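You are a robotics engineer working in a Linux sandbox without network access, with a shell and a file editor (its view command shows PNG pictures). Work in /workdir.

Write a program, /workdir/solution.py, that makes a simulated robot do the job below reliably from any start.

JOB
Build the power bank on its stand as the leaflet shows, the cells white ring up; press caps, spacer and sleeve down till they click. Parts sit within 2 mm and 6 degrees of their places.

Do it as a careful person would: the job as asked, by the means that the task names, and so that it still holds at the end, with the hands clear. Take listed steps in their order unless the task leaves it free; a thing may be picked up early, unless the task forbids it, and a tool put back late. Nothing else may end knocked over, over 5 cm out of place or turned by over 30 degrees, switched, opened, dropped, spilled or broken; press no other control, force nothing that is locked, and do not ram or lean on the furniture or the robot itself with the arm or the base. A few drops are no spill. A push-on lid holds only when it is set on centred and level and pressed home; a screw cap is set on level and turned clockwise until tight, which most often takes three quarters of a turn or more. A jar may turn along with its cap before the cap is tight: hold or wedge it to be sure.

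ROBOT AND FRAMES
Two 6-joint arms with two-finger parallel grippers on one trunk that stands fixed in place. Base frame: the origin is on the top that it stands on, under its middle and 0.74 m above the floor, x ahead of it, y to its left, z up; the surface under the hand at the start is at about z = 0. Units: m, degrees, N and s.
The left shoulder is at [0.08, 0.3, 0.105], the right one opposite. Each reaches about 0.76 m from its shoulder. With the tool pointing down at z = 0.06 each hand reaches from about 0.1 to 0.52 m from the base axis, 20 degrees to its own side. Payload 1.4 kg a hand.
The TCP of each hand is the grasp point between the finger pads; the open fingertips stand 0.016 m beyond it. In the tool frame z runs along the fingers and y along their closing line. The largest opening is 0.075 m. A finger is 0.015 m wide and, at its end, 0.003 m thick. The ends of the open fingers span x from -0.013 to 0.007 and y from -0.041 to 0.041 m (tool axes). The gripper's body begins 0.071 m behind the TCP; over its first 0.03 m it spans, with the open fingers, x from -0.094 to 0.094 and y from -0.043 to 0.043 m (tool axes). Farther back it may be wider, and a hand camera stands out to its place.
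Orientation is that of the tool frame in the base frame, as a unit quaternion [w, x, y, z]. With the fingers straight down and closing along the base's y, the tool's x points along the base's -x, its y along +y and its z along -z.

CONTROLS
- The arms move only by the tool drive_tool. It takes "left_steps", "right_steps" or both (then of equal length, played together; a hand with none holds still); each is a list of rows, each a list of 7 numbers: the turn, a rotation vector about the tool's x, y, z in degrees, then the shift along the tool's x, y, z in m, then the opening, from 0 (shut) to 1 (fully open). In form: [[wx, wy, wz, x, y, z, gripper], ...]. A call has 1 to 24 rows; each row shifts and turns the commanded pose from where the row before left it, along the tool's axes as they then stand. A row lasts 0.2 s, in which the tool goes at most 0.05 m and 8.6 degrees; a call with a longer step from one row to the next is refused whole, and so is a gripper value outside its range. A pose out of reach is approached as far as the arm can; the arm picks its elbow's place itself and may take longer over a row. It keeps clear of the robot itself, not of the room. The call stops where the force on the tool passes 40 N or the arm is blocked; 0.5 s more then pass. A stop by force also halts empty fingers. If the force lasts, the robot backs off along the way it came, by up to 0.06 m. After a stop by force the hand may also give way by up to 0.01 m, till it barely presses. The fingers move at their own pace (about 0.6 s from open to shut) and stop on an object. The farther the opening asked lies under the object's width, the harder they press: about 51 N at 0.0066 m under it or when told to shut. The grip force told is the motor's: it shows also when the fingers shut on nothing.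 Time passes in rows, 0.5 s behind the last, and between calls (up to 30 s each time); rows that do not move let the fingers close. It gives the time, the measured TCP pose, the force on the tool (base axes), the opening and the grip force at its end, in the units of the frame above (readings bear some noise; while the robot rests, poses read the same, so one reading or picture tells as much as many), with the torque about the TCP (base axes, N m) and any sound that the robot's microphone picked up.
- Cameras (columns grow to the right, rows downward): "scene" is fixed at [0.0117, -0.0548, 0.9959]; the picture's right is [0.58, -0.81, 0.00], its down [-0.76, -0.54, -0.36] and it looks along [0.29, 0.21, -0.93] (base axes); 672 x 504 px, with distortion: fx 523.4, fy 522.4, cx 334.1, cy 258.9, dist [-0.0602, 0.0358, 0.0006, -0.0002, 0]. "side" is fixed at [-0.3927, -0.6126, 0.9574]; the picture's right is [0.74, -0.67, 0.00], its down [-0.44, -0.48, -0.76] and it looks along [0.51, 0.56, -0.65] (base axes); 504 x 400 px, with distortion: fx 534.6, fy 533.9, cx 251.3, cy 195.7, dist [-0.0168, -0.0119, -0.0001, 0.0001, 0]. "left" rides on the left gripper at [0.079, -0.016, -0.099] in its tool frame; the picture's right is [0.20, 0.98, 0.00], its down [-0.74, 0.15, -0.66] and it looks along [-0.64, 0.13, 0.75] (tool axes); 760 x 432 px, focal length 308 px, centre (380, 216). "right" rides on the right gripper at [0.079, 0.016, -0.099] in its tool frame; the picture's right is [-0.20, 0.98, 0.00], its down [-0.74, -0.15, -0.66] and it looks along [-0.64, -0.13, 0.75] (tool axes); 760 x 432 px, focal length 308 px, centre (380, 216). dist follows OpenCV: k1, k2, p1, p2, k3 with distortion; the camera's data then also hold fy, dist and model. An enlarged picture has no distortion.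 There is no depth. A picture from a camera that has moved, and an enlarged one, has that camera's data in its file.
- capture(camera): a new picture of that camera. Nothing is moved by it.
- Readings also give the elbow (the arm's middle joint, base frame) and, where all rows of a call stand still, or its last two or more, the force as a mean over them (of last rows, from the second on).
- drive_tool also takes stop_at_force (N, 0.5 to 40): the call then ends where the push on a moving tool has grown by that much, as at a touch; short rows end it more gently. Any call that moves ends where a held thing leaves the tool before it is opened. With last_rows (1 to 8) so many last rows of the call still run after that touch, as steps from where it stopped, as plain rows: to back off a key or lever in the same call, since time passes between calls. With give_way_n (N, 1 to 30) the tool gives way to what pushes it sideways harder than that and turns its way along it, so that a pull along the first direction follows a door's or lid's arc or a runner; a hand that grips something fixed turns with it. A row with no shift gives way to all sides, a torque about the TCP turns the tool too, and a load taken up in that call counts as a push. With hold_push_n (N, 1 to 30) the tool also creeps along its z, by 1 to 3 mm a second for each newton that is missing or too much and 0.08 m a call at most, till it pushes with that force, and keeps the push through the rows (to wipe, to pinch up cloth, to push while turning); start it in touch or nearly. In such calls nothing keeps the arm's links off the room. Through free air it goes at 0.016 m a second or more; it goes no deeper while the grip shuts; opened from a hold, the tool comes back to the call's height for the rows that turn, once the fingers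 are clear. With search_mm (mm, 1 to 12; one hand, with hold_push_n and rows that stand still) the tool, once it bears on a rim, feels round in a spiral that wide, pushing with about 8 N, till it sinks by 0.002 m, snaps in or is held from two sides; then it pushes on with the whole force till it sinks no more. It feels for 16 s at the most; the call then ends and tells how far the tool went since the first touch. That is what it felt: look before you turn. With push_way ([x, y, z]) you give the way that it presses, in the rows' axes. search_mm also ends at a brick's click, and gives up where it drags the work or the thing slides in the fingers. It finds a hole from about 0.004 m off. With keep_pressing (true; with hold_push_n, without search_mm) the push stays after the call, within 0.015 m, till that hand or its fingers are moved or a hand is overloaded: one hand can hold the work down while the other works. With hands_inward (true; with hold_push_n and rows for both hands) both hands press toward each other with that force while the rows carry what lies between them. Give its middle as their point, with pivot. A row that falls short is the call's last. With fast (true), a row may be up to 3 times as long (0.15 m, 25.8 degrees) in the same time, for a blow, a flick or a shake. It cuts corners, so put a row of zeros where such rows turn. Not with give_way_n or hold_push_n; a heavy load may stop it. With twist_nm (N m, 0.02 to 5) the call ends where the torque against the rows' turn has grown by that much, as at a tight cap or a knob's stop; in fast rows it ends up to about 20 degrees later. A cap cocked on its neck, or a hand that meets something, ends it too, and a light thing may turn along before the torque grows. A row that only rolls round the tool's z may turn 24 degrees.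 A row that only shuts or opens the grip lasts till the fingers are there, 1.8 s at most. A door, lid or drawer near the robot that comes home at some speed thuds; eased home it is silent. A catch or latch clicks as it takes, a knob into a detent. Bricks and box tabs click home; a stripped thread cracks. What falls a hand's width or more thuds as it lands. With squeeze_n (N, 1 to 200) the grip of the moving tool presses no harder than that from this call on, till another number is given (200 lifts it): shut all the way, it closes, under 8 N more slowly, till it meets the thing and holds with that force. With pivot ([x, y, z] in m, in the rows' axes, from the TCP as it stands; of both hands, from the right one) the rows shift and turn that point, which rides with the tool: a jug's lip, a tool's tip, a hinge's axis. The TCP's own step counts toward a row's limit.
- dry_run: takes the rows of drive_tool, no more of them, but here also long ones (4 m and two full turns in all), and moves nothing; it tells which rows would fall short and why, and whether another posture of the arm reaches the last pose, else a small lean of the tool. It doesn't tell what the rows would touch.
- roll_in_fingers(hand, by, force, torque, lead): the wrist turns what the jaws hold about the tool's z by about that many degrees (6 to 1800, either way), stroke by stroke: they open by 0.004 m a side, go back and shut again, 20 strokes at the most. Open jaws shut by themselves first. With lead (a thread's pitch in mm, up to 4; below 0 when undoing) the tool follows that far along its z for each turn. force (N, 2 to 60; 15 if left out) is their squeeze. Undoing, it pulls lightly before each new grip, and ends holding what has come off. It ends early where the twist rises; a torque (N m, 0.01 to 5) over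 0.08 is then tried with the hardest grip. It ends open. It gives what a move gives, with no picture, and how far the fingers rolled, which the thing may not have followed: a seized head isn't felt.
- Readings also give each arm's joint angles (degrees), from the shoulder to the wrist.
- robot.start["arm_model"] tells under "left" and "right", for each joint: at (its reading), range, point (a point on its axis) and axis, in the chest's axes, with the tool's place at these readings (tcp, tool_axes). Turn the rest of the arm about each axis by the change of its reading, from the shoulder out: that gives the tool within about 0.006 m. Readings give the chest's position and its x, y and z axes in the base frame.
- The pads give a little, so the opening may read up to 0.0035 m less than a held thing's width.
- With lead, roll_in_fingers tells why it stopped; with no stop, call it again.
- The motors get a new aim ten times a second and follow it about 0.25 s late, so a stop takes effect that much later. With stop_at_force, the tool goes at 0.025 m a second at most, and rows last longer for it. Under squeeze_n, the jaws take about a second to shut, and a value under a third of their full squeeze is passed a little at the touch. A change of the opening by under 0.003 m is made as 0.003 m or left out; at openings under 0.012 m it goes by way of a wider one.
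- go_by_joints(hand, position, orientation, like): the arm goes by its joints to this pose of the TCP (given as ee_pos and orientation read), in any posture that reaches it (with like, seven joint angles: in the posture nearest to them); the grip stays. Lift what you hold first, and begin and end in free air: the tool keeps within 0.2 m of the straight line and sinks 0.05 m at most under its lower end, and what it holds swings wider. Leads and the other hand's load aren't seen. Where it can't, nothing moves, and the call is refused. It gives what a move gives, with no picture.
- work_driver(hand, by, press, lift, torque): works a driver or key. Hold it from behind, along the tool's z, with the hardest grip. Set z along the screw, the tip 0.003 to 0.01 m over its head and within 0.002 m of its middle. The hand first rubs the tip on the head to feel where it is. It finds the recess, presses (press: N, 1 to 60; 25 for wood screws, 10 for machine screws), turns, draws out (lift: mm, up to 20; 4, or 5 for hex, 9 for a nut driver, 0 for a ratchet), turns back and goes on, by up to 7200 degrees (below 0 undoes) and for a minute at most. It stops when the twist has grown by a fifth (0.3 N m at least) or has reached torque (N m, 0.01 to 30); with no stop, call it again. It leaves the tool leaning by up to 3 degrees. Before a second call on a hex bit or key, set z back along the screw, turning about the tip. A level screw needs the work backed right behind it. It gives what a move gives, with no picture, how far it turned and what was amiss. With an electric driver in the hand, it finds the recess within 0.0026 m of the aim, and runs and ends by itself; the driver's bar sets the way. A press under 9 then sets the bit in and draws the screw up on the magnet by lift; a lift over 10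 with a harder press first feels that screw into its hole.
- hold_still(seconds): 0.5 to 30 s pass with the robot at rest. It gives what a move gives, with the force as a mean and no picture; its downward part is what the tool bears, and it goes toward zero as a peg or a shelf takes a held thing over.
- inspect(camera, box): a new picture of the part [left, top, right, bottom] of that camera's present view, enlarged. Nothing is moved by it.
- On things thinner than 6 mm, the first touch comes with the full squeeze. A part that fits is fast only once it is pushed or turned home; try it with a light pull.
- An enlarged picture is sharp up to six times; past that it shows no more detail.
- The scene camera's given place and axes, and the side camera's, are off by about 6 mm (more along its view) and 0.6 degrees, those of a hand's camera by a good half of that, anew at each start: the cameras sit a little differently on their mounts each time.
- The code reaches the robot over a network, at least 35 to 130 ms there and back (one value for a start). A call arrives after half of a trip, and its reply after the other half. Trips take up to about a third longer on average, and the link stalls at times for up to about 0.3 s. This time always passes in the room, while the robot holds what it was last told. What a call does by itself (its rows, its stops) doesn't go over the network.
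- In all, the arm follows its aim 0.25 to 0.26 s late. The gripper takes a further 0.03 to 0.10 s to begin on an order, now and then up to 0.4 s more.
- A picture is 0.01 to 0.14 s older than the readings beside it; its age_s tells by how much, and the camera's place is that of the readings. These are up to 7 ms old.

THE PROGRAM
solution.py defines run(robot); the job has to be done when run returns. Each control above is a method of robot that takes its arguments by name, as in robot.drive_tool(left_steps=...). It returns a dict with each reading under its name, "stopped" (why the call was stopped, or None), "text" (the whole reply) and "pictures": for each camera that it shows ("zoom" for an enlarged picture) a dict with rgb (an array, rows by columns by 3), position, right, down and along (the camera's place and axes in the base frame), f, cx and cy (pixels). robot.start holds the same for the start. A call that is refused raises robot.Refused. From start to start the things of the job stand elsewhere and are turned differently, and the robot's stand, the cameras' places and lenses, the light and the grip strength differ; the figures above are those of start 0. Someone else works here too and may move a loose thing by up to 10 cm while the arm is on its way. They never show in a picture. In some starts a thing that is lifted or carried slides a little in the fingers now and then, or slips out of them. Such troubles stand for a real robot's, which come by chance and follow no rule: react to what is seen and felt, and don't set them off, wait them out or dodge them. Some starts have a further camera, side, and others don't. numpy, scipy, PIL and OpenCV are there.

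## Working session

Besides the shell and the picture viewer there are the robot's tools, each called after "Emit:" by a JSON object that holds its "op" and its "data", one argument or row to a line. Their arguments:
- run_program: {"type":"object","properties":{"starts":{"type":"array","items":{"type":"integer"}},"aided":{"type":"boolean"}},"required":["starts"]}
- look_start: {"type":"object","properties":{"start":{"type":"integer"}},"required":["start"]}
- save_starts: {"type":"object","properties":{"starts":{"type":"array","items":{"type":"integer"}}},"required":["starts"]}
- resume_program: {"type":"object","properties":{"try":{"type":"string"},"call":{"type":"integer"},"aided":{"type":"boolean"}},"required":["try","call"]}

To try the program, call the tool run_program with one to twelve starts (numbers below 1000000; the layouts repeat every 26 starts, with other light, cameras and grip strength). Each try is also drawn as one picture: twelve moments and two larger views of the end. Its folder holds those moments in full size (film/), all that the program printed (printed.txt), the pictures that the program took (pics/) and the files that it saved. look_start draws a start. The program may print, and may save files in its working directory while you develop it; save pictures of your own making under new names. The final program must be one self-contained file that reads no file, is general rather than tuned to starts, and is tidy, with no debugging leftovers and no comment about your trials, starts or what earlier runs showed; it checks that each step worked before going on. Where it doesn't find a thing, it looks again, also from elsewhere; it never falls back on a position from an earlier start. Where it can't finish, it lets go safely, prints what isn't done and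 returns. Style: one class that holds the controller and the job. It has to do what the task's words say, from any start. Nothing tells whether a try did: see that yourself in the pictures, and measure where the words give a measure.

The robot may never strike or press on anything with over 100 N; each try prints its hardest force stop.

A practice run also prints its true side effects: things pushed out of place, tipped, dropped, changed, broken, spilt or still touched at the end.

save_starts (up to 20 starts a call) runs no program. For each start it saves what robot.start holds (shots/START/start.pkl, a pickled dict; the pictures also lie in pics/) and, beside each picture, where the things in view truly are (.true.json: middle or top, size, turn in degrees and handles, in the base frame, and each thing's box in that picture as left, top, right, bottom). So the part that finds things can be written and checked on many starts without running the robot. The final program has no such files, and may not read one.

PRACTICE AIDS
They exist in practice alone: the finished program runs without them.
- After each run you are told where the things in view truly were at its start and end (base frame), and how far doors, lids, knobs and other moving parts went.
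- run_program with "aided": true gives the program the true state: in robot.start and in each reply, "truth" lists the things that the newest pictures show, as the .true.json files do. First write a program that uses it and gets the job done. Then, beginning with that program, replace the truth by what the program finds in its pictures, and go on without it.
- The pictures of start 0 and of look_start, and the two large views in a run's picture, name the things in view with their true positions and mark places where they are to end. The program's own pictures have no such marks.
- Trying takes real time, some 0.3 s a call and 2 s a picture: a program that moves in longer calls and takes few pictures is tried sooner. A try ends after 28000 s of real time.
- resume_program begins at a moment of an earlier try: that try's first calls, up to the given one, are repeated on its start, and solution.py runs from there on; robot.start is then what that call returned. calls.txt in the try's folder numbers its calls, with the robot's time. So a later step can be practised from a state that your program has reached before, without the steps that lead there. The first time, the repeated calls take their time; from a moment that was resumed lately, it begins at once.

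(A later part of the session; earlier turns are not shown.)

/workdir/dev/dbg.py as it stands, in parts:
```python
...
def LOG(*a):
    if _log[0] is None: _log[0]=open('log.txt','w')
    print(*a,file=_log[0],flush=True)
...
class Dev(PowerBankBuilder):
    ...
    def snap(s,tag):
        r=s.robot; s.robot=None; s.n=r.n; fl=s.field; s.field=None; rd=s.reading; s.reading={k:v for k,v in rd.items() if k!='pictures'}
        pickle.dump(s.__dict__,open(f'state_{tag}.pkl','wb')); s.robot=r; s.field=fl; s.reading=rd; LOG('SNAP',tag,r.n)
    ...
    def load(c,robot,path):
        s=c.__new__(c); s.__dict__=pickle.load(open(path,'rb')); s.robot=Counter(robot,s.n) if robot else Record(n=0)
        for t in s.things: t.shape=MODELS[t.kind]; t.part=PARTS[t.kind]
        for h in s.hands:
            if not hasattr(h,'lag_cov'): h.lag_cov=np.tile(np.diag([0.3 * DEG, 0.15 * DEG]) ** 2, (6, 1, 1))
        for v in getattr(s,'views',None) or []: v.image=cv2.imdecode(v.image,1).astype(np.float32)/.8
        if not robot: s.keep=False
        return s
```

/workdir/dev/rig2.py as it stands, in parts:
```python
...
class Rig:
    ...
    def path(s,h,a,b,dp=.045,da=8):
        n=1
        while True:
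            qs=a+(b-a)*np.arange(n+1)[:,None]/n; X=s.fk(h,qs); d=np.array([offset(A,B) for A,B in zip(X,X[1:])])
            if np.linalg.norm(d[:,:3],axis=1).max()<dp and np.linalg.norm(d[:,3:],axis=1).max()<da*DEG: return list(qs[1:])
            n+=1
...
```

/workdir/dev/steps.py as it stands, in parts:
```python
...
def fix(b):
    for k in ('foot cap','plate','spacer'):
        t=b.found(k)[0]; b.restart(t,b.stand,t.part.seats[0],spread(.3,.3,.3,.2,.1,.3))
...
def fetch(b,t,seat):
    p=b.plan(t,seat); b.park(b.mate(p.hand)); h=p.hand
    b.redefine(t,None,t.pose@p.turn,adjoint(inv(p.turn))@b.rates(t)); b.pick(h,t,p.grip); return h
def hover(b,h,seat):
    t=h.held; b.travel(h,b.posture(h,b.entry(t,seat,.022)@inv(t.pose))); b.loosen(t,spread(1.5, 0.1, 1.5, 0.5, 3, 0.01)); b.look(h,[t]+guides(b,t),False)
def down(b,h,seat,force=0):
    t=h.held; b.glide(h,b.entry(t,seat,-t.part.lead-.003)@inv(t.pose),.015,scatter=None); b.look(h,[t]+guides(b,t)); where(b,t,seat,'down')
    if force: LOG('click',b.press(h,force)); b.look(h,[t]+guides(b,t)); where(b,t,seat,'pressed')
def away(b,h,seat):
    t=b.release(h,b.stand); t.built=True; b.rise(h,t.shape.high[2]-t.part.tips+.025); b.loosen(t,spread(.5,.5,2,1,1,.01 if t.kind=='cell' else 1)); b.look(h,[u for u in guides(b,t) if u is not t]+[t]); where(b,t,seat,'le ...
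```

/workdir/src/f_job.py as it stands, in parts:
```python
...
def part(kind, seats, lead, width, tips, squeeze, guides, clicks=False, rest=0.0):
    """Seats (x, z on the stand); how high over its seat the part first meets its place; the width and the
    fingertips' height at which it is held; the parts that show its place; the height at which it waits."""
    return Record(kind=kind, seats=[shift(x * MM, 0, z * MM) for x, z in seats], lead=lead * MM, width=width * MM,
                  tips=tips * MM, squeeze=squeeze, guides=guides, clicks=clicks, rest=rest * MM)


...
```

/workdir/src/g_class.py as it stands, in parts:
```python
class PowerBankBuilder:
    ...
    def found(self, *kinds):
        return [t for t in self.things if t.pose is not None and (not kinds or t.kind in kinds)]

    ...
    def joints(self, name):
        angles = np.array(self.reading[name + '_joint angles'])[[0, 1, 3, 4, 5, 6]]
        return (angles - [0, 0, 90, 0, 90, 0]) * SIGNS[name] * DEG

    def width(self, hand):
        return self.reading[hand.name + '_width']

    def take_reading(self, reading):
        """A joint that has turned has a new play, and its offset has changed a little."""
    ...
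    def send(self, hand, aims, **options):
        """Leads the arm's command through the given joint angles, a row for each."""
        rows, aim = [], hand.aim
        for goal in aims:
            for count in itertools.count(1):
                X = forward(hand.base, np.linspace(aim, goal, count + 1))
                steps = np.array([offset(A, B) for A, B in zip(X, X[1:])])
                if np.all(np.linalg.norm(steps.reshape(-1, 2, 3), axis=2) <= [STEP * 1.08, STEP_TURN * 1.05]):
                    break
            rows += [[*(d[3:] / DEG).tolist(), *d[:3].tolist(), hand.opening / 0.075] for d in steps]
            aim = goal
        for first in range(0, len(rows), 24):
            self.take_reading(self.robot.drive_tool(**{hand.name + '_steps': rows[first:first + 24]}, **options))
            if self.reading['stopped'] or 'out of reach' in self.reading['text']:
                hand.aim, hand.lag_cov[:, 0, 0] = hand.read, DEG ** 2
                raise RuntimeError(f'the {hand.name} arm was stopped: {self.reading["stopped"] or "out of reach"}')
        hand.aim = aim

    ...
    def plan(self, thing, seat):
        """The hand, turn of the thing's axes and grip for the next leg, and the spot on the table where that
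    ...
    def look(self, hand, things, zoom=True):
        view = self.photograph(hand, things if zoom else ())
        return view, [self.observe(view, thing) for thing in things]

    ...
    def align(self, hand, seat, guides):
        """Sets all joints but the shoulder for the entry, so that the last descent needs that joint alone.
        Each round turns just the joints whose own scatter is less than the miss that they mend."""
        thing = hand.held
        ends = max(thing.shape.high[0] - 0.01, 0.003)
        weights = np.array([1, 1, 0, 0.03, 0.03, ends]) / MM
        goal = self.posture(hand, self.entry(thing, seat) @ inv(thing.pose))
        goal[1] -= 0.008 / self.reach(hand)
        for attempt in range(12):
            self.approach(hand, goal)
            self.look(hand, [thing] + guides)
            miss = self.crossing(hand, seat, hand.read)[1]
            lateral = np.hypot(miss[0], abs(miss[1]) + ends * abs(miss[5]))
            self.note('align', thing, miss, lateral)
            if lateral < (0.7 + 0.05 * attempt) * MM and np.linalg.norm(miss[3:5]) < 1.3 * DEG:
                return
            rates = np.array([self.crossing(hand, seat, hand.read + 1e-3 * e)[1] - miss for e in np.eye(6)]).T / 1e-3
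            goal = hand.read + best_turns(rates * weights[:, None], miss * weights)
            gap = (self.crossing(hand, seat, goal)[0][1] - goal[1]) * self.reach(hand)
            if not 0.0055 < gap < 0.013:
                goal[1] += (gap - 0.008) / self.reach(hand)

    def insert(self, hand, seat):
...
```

View /workdir/runs/026_start0/film.png

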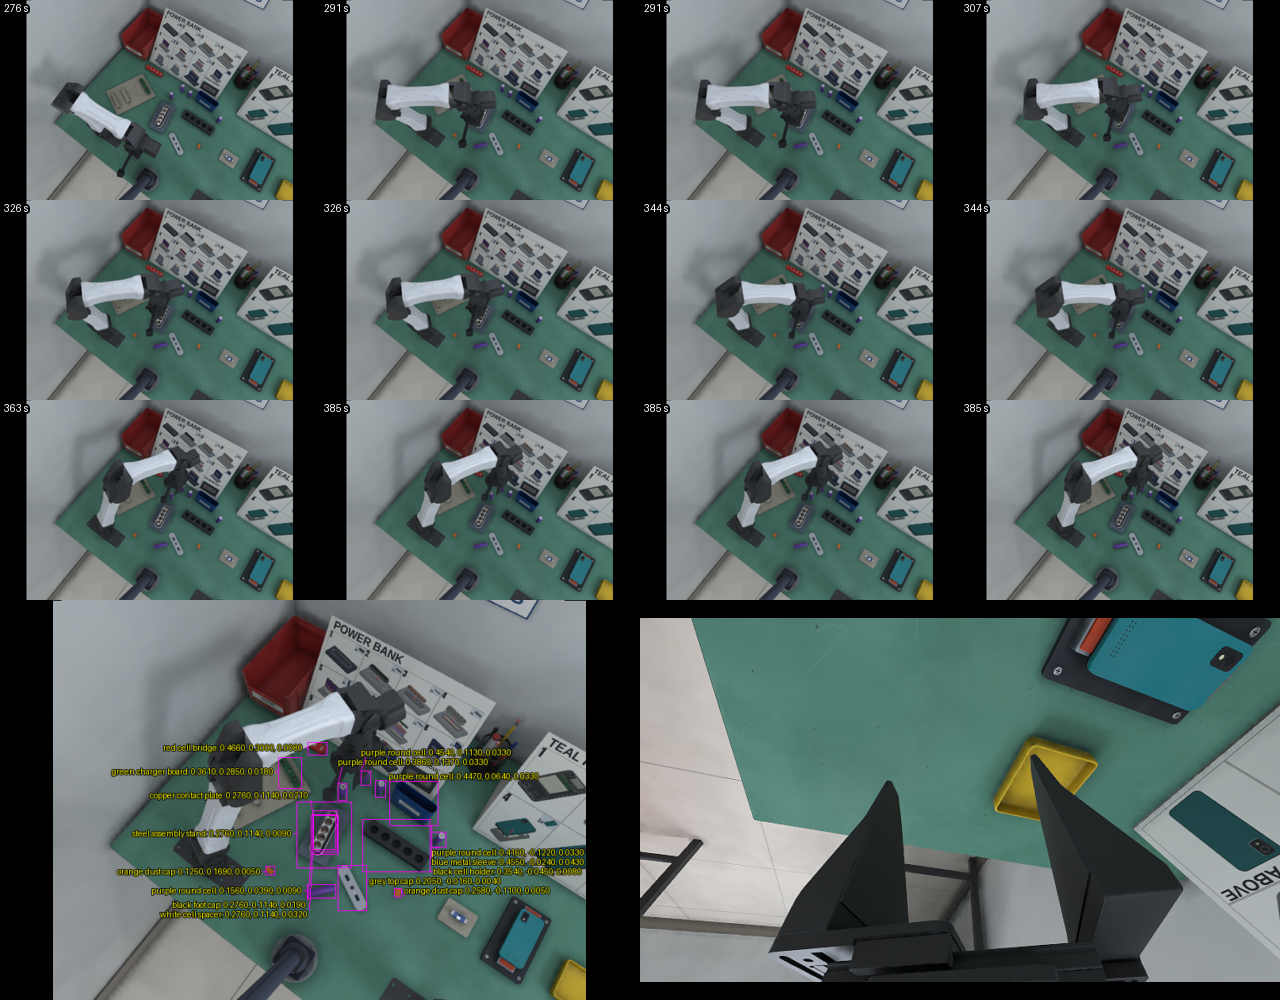

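```bash
cd /workdir; export OMP_NUM_THREADS=1
python3 - <<'E'
s=open('dev/dbg.py').read()
s=s.replace("        if not robot: s.keep=False\n","""        if not robot: s.keep=False
        elif 'left_joint angles' in robot.start:
            old=s.reading; s.reading=robot.start
            d=max(np.abs(s.joints(h.name)-h.read).max()/DEG+100*abs(s.width(h)-old[h.name+'_width'])*5 for h in s.hands); LOG('LOAD diff %.2f'%d)
            assert d<2,'replay diverged %.1f'%d
            s.take_reading(robot.start)
        else: s.reading=dict(s.reading)
""")
s=s.replace("s.n=r.n; fl=s.field","s.n=r.n; fl=s.field")
open('dev/dbg.py','w').write(s)
E
cat > solution.py <<'E'
import sys; sys.path.insert(0,'/workdir/dev')
from steps import *
def run(robot):
    b=Dev.load(robot,'/workdir/runs/023_start0/state_picked.pkl'); h=b.hands[0]; t=h.held; fix(b)
    for k in (0,1,2,3,4):
        seat=t.part.seats[k]
        if k: t=min((u for u in b.found('cell') if not u.built),key=lambda u:b.plan(u,seat).cost); h=fetch(b,t,seat); b.snap('got%d'%k)
        b.insert(h,seat); down(b,h,seat,8); away(b,h,seat); b.snap('cell%d'%k)
    t=b.found('bridge')[0]; seat=t.part.seats[0]; h=fetch(b,t,seat); b.snap('bridge')
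    t.part.lead=8*MM; hover(b,h,seat); b.snap('over')
E
python3 - <<'E'
s=open('src/g_class.py').read()
s=s.replace("""                raise RuntimeError(f'the {hand.name} arm was stopped""","""                raise RuntimeError(f'the {hand.name} arm was stopped""")
s=s.replace("""            self.look(hand, [thing] + guides)
            miss =""","""            if not self.look(hand, [thing] + guides)[1][0]:
                raise RuntimeError(f'the {thing.kind} has slipped')
            miss =""")
open('src/g_class.py','w').write(s)
E
```

```text
(no output)
```

Emit:
{"op": "resume_program", "data": {
  "try": "023_start0",
  "call": 208,
  "aided": true
}}

```text
start 0: the program crashed; ended at 496 s after 135 calls; force stops 0; side effects: none; picture: runs/027_start0/film.png
truly, at the start (base frame, m): steel assembly stand middle [0.276, 0.114, 0.009], turned -171.0 degrees; copper contact plate middle [0.26, 0.334, 0.015], turned -116.0 degrees; purple round cell middle [0.047, 0.105, 0.033], turned 92.0 degrees; purple round cell middle [0.416, -0.122, 0.033], turned -12.0 degrees; purple round cell middle [0.447, 0.064, 0.033], turned 91.0 degrees; purple round cell middle [0.386, 0.137, 0.033], turned 151.0 degrees; purple round cell middle [0.454, 0.113, 0.033], turned 128.0 degrees; red cell bridge middle [0.466, 0.3, 0.008], turned -89.0 degrees; green charger board middle [0.361, 0.285, 0.018], turned -116.0 degrees; black foot cap middle [0.21, 0.358, 0.018], turned -116.0 degrees; white cell spacer middle [0.112, -0.001, 0.011], turned -58.0 degrees; blue metal sleeve middle [0.455, -0.024, 0.043], turned -94.0 degrees; grey top cap middle [0.205, -0.016, 0.004], turned -119.0 degrees; orange dust cap middle [0.258, -0.11, 0.005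], turned 24.0 degrees; orange dust cap middle [0.125, 0.169, 0.005], turned -95.0 degrees; teal phone back middle [0.324, -0.39, 0.031], turned -90.0 degrees
truly, at the end (base frame, m): steel assembly stand middle [0.276, 0.114, 0.009], turned -171.0 degrees; purple round cell middle [0.235, 0.107, 0.055], turned 100.0 degrees; purple round cell middle [0.318, 0.121, 0.055], turned 85.0 degrees; purple round cell middle [0.297, 0.117, 0.055], turned 100.0 degrees; purple round cell middle [0.256, 0.11, 0.055], turned 159.0 degrees; purple round cell middle [0.276, 0.114, 0.055], turned -89.0 degrees; red cell bridge middle [0.45, 0.285, 0.008], turned -78.0 degrees; green charger board middle [0.361, 0.285, 0.018], turned -116.0 degrees; black foot cap middle [0.276, 0.114, 0.019], turned -171.0 degrees; white cell spacer middle [0.276, 0.114, 0.032], turned 9.0 degrees; blue metal sleeve middle [0.455, -0.024, 0.043], turned -94.0 degrees; grey top cap middle [0.205, -0.016, 0.004], turned -119.0 degrees; orange dust cap middle [0.258, -0.11, 0.005], turned 24.0 degrees; orange dust cap middle [0.125, 0.169, 0.005], turned -95.0 degrees; long parts board middle [0.285, 0.321, 0.007], turned -116.0 degrees; leaflet middle [0.598, 0.15, 0.133], turned -90.0 degrees
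Traceback (most recent call last):
  File "solution.py", line 10, in run
    t.part.lead=8*MM; hover(b,h,seat); b.snap('over')
                      ~~~~~^^^^^^^^^^
  File "/workdir/dev/steps.py", line 46, in hover
    t=h.held; b.travel(h,b.posture(h,b.entry(t,seat,.022)@inv(t.pose))); b.loosen(t,spread(1.5, 0.1, 1.5, 0.5, 3, 0.01)); b.look(h,[t]+guides(b,t),False)
              ~~~~~~~~^^^^^^^^^^^^^^^^^^^^^^^^^^^^^^^^^^^^^^^^^^^^^^^^^
  File "/workdir/src/g_class.py", line 452, in travel
    self.move(hand, stops, 0.8 if hand.held else 1.0)
    ~~~~~~~~~^^^^^^^^^^^^^^^^^^^^^^^^^^^^^^^^^^^^^^^^
  File "/workdir/src/g_class.py", line 343, in move
    self.follow(hand, goals[1:], **options)
    ~~~~~~~~~~~^^^^^^^^^^^^^^^^^^^^^^^^^^^^
  File "/workdir/dev/dbg.py", line 40, in follow
    try: super().follow(hand,goals,scatter,**o)
         ~~~~~~~~~~~~~~^^^^^^^^^^^^^^^^^^^^^^^^
  File "/workdir/src/g_class.py", line 324, in follow
    self.send(hand, aims, **options)
    ~~~~~~~~~^^^^^^^^^^^^^^^^^^^^^^^
  File "/workdir/src/g_class.py", line 310, in send
    raise RuntimeError(f'the {hand.name} arm was stopped: {self.reading["stopped"] or "out of reach"}')
RuntimeError: the left arm was stopped: stopped in row 8 (left hand): the held thing left the tool; the commanded pose is now the measured one
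```

```bash
cd /workdir; grep -v "   mv\|observe.* OK\|PLAN" runs/027_start0/log.txt | cut -c1-130
```

```text
LOAD diff 0.00
208 route left 0.0 [-80 -16 36 -40 4 10 -40 4 10]
212 align cell [-2.18 -0.10 -0.00 0.24 -0.31 -0.43] 2.18
214 align cell [-0.43 -0.10 -0.00 0.25 -0.23 1.81] 0.47
215 entered cell [-1.29 -0.51 15.24 1.23 0.43 1.73]
217 down cell [0.64 -0.01 -0.55 0.07 0.02 0.28]
   TRUE cell [42.6 0.3 55.0] [0.022, 0.087] yaw -88.0 tilt 0
218 press 6.00 5.10 86.48
219 press 12.00 9.60 86.55
click False
221 pressed cell [0.74 -0.85 -0.52 -0.98 -0.39 0.22]
   TRUE cell [42.6 0.3 55.0] [0.022, 0.087] yaw -88.0 tilt 1
224 left cell [0.97 -0.56 0.11 -0.18 -0.15 0.23]
   TRUE cell [41.6 0.5 55.0] [0.022, 0.087] yaw -88.0 tilt 0
SNAP cell0 224
224 route left 0.0 [-40 2 12 -24 31 -22 -24 31 -22]
229 lowered [-1.73 -1.72 -2.09 0.49 -0.23 -0.16]
230 lowered [-1.34 -2.48 -2.29 0.63 -0.28 0.04]
231 lowered [-1.14 -3.41 -0.41 0.63 -0.05 0.14]
232 width cell 17.60
SNAP got1 233
233 route left 0.0 [-23 18 -12 -37 7 6 -37 7 6]
237 observe spacer left f513 NO m0.88 s0.14 [-0.3 -0.1 0.2 -0.1 -0.1 -0.1]
237 align cell [-0.04 0.24 0.00 0.32 -0.02 -0.31] 0.26
238 entered cell [-0.61 -0.04 15.50 1.16 0.65 -0.26]
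240 down cell [0.66 -0.16 -0.39 -0.02 0.05 0.06]
   TRUE cell [41.6 0.5 54.0] [0.022, 0.087] yaw -88.0 tilt 0
   TRUE cell [21.4 0.7 55.0] [0.022, 0.087] yaw -30.0 tilt 0
241 press 6.00 5.10 87.78
242 press 12.00 10.30 87.38
click False
244 pressed cell [0.81 -0.32 -0.28 -0.87 -0.47 0.23]
   TRUE cell [41.6 0.5 54.0] [0.022, 0.087] yaw -88.0 tilt 0
   TRUE cell [21.2 -0.3 55.0] [0.022, 0.087] yaw -30.0 tilt 1
247 left cell [1.02 -0.20 0.07 0.22 -0.39 0.26]
   TRUE cell [41.6 0.5 55.0] [0.022, 0.087] yaw -88.0 tilt 0
   TRUE cell [21.4 0.7 55.0] [0.022, 0.087] yaw -30.0 tilt 0
SNAP cell1 247
247 route left 0.0 [-36 6 8 -31 36 -31 -31 36 -31]
253 lowered [-1.26 1.32 -2.12 -0.20 -0.11 -0.06]
254 lowered [-2.07 1.19 -1.95 -0.20 -0.11 0.04]
255 lowered [-2.74 1.66 0.24 -0.01 -0.16 0.14]
256 width cell 17.40
SNAP got2 257
257 route left 0.0 [-30 36 -25 -34 10 2 -34 10 2]
262 observe spacer left f515 NO m0.91 s0.14 [-0.1 -0.1 0.4 -0.0 0.0 0.1]
262 align cell [0.31 -0.86 0.00 0.07 -0.30 -0.31] 0.93
264 observe spacer left f515 NO m0.85 s0.15 [-0.2 -0.3 0.5 -0.0 -0.1 -0.1]
264 align cell [-1.10 -0.24 0.00 0.10 -0.01 -1.55] 1.14
266 align cell [0.83 0.29 0.00 0.54 -0.54 0.10] 0.88
268 observe spacer left f514 NO m0.84 s0.13 [-0.1 -0.0 0.2 0.0 -0.0 -0.0]
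268 align cell [-1.12 -1.13 0.00 0.14 -0.01 -0.46] 1.61
270 observe spacer left f514 NO m0.95 s0.11 [0.1 -0.2 0.2 -0.1 0.0 -0.1]
270 align cell [-1.71 -3.33 0.00 -0.09 -0.13 -0.70] 3.77
272 observe spacer left f514 NO m0.88 s0.13 [0.0 -0.1 0.2 -0.0 0.0 -0.0]
272 align cell [0.26 -0.31 0.00 -0.11 -0.18 -2.70] 0.52
273 entered cell [0.28 -0.33 15.26 0.85 0.39 -2.69]
275 down cell [0.99 0.00 -0.89 -0.10 -0.25 0.13]
   TRUE cell [41.6 0.5 54.0] [0.022, 0.087] yaw -88.0 tilt 0
   TRUE cell [20.4 0.8 55.0] [0.022, 0.087] yaw -30.0 tilt 0
   TRUE cell [0.0 0.0 55.0] [0.022, 0.087] yaw 82.0 tilt 0
276 press 6.00 4.60 88.60
277 press 12.00 8.20 87.92
click False
279 pressed cell [1.20 -0.09 -0.83 -0.89 -0.77 0.32]
   TRUE cell [41.6 0.5 54.0] [0.022, 0.087] yaw -88.0 tilt 0
   TRUE cell [20.4 0.8 55.0] [0.022, 0.087] yaw -30.0 tilt 0
   TRUE cell [0.0 0.0 55.0] [0.022, 0.087] yaw 82.0 tilt 1
282 left cell [1.30 -0.05 -0.16 0.23 -0.48 0.31]
   TRUE cell [41.6 0.5 55.0] [0.022, 0.087] yaw -88.0 tilt 0
   TRUE cell [20.4 0.8 55.0] [0.022, 0.087] yaw -30.0 tilt 0
   TRUE cell [0.0 0.0 55.0] [0.022, 0.087] yaw 82.0 tilt 0
SNAP cell2 282
282 route left 0.0 [-34 9 5 -30 47 -50 -30 47 -50]
287 lowered [-0.19 -0.67 0.61 0.06 0.23 0.23]
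288 width cell 17.10
SNAP got3 289
289 route left 0.0 [-30 45 -42 -35 6 5 -35 6 5]
291 observe spacer left f307 NO m0.96 s0.11 [0.1 -0.2 0.0 -0.0 0.0 0.3]
293 observe spacer left f517 NO m0.97 s0.09 [0.5 -0.1 -0.2 0.1 0.1 0.4]
293 align cell [-1.00 -0.09 0.00 0.30 -0.32 -0.04] 1.01
295 observe spacer left f517 NO m0.98 s0.10 [0.2 -0.2 -0.0 0.1 0.1 0.5]
295 align cell [1.80 0.80 0.00 0.07 -0.36 1.22] 1.99
297 observe spacer left f517 NO m1.00 s0.07 [0.2 -0.1 -0.1 0.2 0.1 0.4]
297 align cell [-1.10 -1.04 0.00 -0.30 0.28 0.16] 1.52
299 observe spacer left f517 NO m1.00 s0.09 [0.3 -0.3 -0.0 0.2 0.1 0.4]
299 align cell [-0.24 -0.37 0.00 -0.15 0.09 0.19] 0.45
300 entered cell [0.51 -0.30 15.73 0.73 0.43 0.45]
302 observe spacer left f517 NO m0.81 s0.10 [-0.3 -0.1 -0.3 0.2 -0.0 0.2]
302 down cell [0.76 -0.15 0.32 0.03 -0.23 -0.02]
   TRUE cell [41.6 0.5 55.0] [0.022, 0.087] yaw -88.0 tilt 0
   TRUE cell [-21.2 0.3 56.0] [0.023, 0.088] yaw -89.0 tilt 0
   TRUE cell [20.4 0.8 55.0] [0.022, 0.087] yaw -30.0 tilt 0
   TRUE cell [0.0 0.0 55.0] [0.022, 0.087] yaw 82.0 tilt 0
303 press 6.00 2.10 89.15
304 press 12.00 4.90 88.61
305 press 18.00 10.30 88.38
click False
307 observe spacer left f516 NO m0.83 s0.10 [-0.1 -0.1 -0.1 0.2 -0.0 0.3]
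307 pressed cell [1.68 -0.38 -0.11 -1.03 -1.43 -0.08]
   TRUE cell [41.6 0.5 55.0] [0.022, 0.087] yaw -88.0 tilt 0
   TRUE cell [-20.2 0.2 55.0] [0.022, 0.088] yaw -89.0 tilt 1
   TRUE cell [20.4 0.8 55.0] [0.022, 0.087] yaw -30.0 tilt 0
   TRUE cell [0.0 0.0 55.0] [0.022, 0.087] yaw 82.0 tilt 0
310 observe spacer left f657 NO m0.95 s0.10 [0.2 -0.2 -0.2 0.2 0.1 0.4]
310 left cell [1.71 0.04 -0.18 0.27 -0.93 -0.07]
   TRUE cell [41.6 0.5 55.0] [0.022, 0.087] yaw -88.0 tilt 0
   TRUE cell [-21.2 0.3 55.0] [0.022, 0.087] yaw -89.0 tilt 0
   TRUE cell [20.4 0.8 55.0] [0.022, 0.087] yaw -30.0 tilt 0
   TRUE cell [0.0 0.0 55.0] [0.022, 0.087] yaw 82.0 tilt 0
SNAP cell3 310
310 route left 0.0 [-36 4 9 -47 50 -52 -47 50 -52]
315 lowered [-0.10 2.28 1.91 0.13 0.36 0.19]
316 lowered [-3.18 2.14 0.01 -0.03 -0.08 0.39]
317 lowered [-3.47 1.40 -0.69 -0.11 -0.13 0.49]
318 lowered [-1.32 1.02 1.50 0.05 0.22 0.40]
319 width cell 17.40
SNAP got4 320
320 route left 0.0 [-47 53 -53 -41 -3 17 -41 -3 17]
322 observe stand left f307 NO m1.00 s0.07 [1.9 1.4 -0.4 0.1 -0.1 0.3]
322 observe spacer left f307 NO m1.00 s0.03 [0.9 1.4 0.3 0.1 -0.1 0.2]
324 observe stand left f505 NO m0.95 s0.06 [2.0 1.8 -0.6 0.3 0.1 0.1]
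324 observe spacer left f505 NO m0.82 s0.03 [-2.5 1.6 -3.5 0.5 0.5 0.2]
324 align cell [-0.17 -0.36 0.00 -0.05 -1.01 0.20] 0.40
325 entered cell [0.79 -0.80 24.19 0.17 -1.17 0.31]
327 observe cell left f504 NO m0.36 s0.50 [-0.4 0.6 -0.3 0.1 0.1 -0.0]
327 observe stand left f504 NO m0.91 s0.03 [-0.4 1.2 -1.7 0.3 0.4 0.0]
327 observe spacer left f504 NO m0.43 s0.03 [-1.5 1.1 -1.7 0.3 0.3 -0.1]
327 down cell [13.08 -3.91 22.70 -1.15 -3.85 -0.05]
   TRUE cell [41.6 0.5 55.0] [0.022, 0.087] yaw -88.0 tilt 0
   TRUE cell [-44.9 4.1 76.0] [0.042, 0.109] yaw 62.0 tilt 5
   TRUE cell [-21.2 0.3 55.0] [0.022, 0.087] yaw -89.0 tilt 0
   TRUE cell [20.4 0.8 55.0] [0.022, 0.087] yaw -30.0 tilt 0
   TRUE cell [-1.0 0.2 55.0] [0.022, 0.087] yaw 82.0 tilt 0
328 press 6.00 17.20 103.96
click False
330 observe cell left f502 NO m0.39 s0.49 [-0.6 0.7 -0.0 0.0 -0.1 -0.0]
330 observe stand left f502 NO m1.00 s0.02 [-0.7 1.3 -2.2 0.4 0.4 0.1]
330 observe spacer left f502 NO m0.52 s0.03 [-1.9 1.4 -1.9 0.4 0.3 -0.2]
330 pressed cell [20.06 -2.81 21.77 -1.17 -5.32 0.37]
   TRUE cell [41.6 0.5 55.0] [0.022, 0.087] yaw -88.0 tilt 0
   TRUE cell [-49.0 3.7 76.0] [0.042, 0.11] yaw 60.0 tilt 11
   TRUE cell [-21.2 0.3 55.0] [0.022, 0.087] yaw -89.0 tilt 0
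   TRUE cell [20.4 0.8 55.0] [0.022, 0.087] yaw -30.0 tilt 0
   TRUE cell [-1.0 0.2 55.0] [0.022, 0.087] yaw 82.0 tilt 0
333 observe stand left f540 NO m0.78 s0.08 [1.5 0.2 -0.2 0.3 -0.0 -0.0]
333 observe spacer left f540 NO m0.89 s0.05 [1.3 -0.3 -0.7 0.2 -0.0 0.7]
333 observe cell left f540 NO m0.35 s0.73 [-2.8 4.8 -8.3 2.0 0.3 -0.0]
333 left cell [20.06 -2.81 21.77 -1.17 -5.32 0.37]
   TRUE cell [41.6 0.5 55.0] [0.022, 0.087] yaw -89.0 tilt 0
   TRUE cell [-42.6 -0.3 55.0] [0.022, 0.087] yaw 76.0 tilt 0
   TRUE cell [-21.2 0.3 55.0] [0.022, 0.087] yaw -89.0 tilt 0
   TRUE cell [20.4 0.8 55.0] [0.022, 0.087] yaw -30.0 tilt 0
   TRUE cell [0.0 0.0 55.0] [0.022, 0.087] yaw 82.0 tilt 0
SNAP cell4 333
333 route left 0.0 [-43 -4 8 -1 31 -14 -1 31 -14]
339 lowered [-0.17 -0.75 2.58 0.50 -0.09 -0.28]
340 lowered [0.48 0.29 -0.25 -0.02 -0.22 -0.39]
341 width bridge 25.30
SNAP bridge 342
342 route left 0.0 [-1 33 -9 -39 3 2 -39 3 9]
   TEXT stopped in row 8 (left hand): the held thing left the tool; the commanded pose is now the measured one
```

```bash
cd /workdir; export OMP_NUM_THREADS=1; python3 dev/show.py 027_start0 214,237,272,299,322,324,333,338 "cols=2,gamma=.8"; tail -8 runs/027_start0/log.txt | cut -c1-170
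```

```text
340    mv l 13 t491 d [0.0 -0.4 0.0 0.0 0.0 0.0] miss [0.20 -0.03 0.00 -0.10 -0.10 0.00] F [-1.3 0.1 -0.3]
340 lowered [0.48 0.29 -0.25 -0.02 -0.22 -0.39]
341 width bridge 25.30
342    mv l 6 t494 d [0.0 -1.2 -3.9 5.1 -0.0 0.0] miss [-0.00 0.58 -0.16 -0.02 0.00 0.00] F [0.1 -1.0 -1.8]
SNAP bridge 342
342 route left 0.0 [-1 33 -9 -39 3 2 -39 3 9]
   TEXT stopped in row 8 (left hand): the held thing left the tool; the commanded pose is now the measured one
343    mv l 29 t496 d [-37.5 -29.9 18.7 4.2 17.3 -134.7] miss [30.92 24.20 -15.97 -2.49 -14.45 111.53] F [2.1 -0.4 0.0]
```

View /workdir/v/a.png

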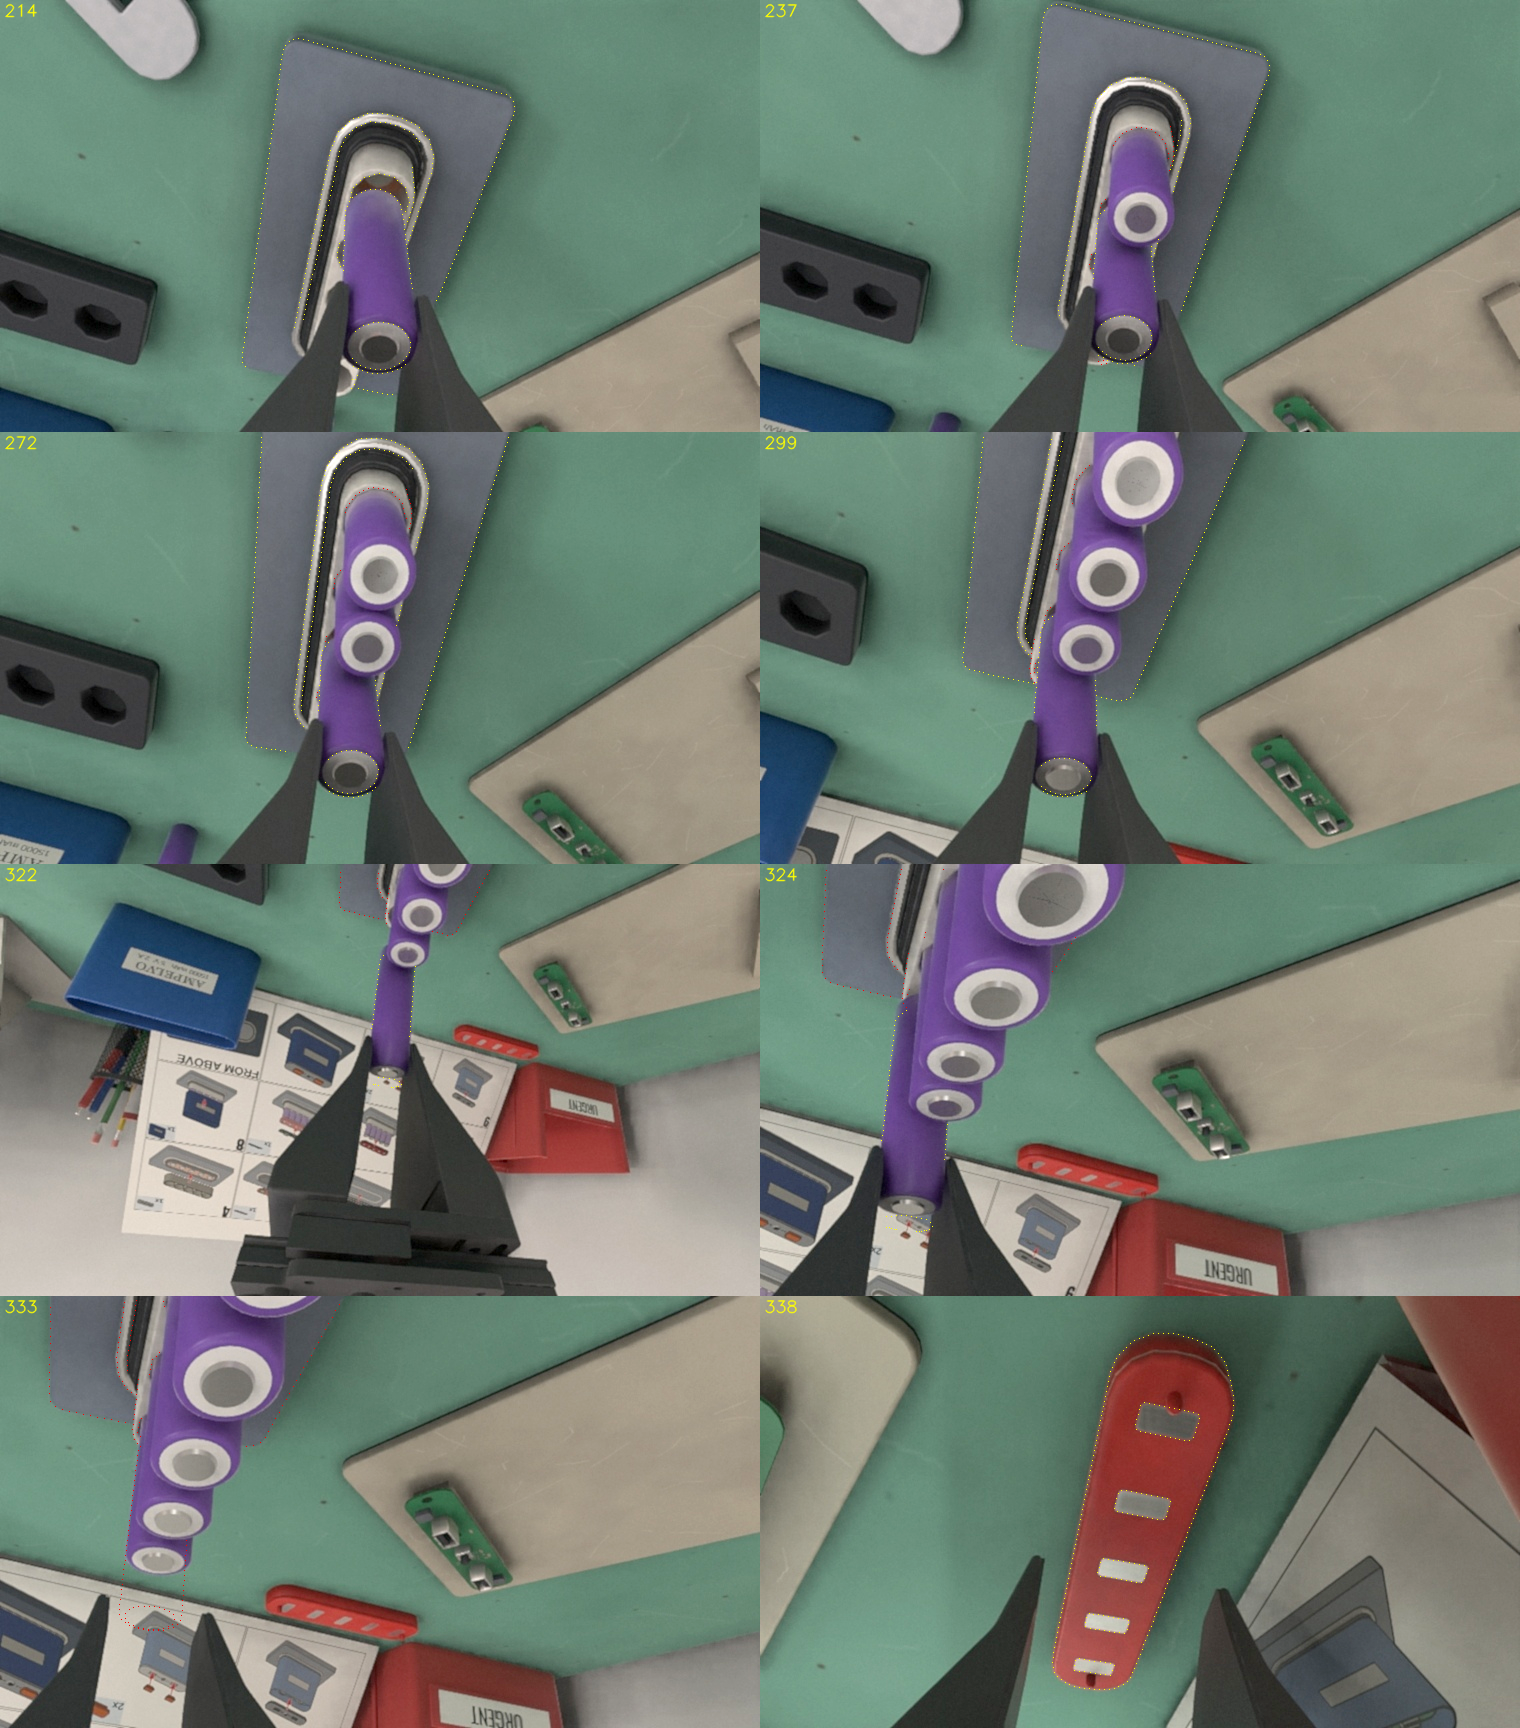

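```bash
cd /workdir; grep "mv" runs/027_start0/log.txt | sed -n '/^229/,/^231/p;/^253/,/^255/p;/^315/,/^318/p;/^263/,/^271/p' | cut -c1-140
```

```text
229    mv l 9 t306 d [0.1 0.6 5.3 -5.9 0.4 -0.3] miss [0.04 0.06 -0.63 0.13 -0.36 -0.13] F [0.0 0.3 1.0]
230    mv l 13 t309 d [0.0 0.3 0.0 0.0 0.0 0.0] miss [-0.10 -0.44 0.10 -0.10 -0.10 0.10] F [-0.3 -0.2 0.9]
231    mv l 13 t312 d [0.0 0.4 0.0 0.0 0.0 0.0] miss [-0.10 -0.08 0.00 -0.10 -0.10 0.00] F [0.0 -0.9 0.5]
253    mv l 8 t345 d [0.2 -0.1 5.1 -5.3 0.1 0.2] miss [-0.15 0.06 -0.63 0.32 -0.16 -0.20] F [0.2 -0.2 0.4]
254    mv l 13 t348 d [0.0 0.3 0.0 0.0 0.0 0.0] miss [-0.10 -0.39 0.20 -0.10 0.00 0.00] F [-2.1 1.4 0.3]
255    mv l 13 t351 d [0.0 0.3 0.0 0.0 0.0 0.0] miss [-0.10 0.03 0.00 -0.10 0.00 0.00] F [-1.5 1.1 -0.1]
263    mv l 13 t370 d [0.0 0.0 0.0 0.0 -0.1 1.5] miss [-0.20 -0.10 -0.10 0.10 -0.19 -0.29] F [-0.2 1.6 -1.2]
265    mv l 13 t374 d [0.0 0.0 0.0 0.0 0.4 -1.0] miss [-0.10 0.00 0.00 0.00 0.34 -0.67] F [-0.8 0.8 0.2]
267    mv l 13 t377 d [0.0 0.0 0.0 0.0 -0.3 0.7] miss [0.00 0.00 0.00 0.00 -0.30 -0.11] F [-0.3 0.0 -0.9]
269    mv l 13 t380 d [0.3 0.0 0.0 0.0 0.0 0.2] miss [-0.49 0.00 0.00 -0.20 0.00 -0.35] F [-0.5 -0.9 -1.1]
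271    mv l 13 t384 d [0.4 0.0 0.0 0.0 0.0 2.5] miss [-0.04 0.00 0.00 -0.10 0.00 -0.06] F [-0.5 -1.0 -0.5]
315    mv l 9 t443 d [0.4 -2.5 10.4 -8.2 -0.3 0.4] miss [0.08 1.35 -2.11 1.25 -0.04 0.41] F [2.8 -2.7 0.7]
316    mv l 13 t447 d [0.0 -0.2 0.0 0.0 0.0 0.0] miss [-0.10 0.07 -0.40 0.00 0.00 0.00] F [-1.1 0.3 0.1]
317    mv l 13 t450 d [0.0 0.2 0.0 0.0 0.0 0.0] miss [-0.10 -0.47 0.40 -0.20 0.10 0.00] F [-2.4 2.0 -0.5]
318    mv l 13 t453 d [0.0 0.3 0.0 0.0 0.0 0.0] miss [0.00 -0.05 0.20 0.00 0.00 0.00] F [-2.6 3.0 -0.1]
```

```bash
cd /workdir && wc -l src/*.py dev/*.py
```

```text
   129 src/a_geom.py
    68 src/b_arm.py
    46 src/c_shapes.py
   297 src/d_vision.py
    82 src/e_room.py
    65 src/f_job.py
   630 src/g_class.py
    20 dev/ana.py
    13 dev/cam.py
    73 dev/dbg.py
    14 dev/exp_foot.py
    86 dev/fit0.py
    39 dev/kin.py
    27 dev/lib.py
    26 dev/mock.py
    12 dev/mont.py
    16 dev/ref2.py
    41 dev/refine.py
    42 dev/rig.py
    41 dev/rig2.py
    41 dev/shapes0.py
    25 dev/show.py
    51 dev/steps.py
    15 dev/survey.py
     7 dev/tr.py
  1906 total
```

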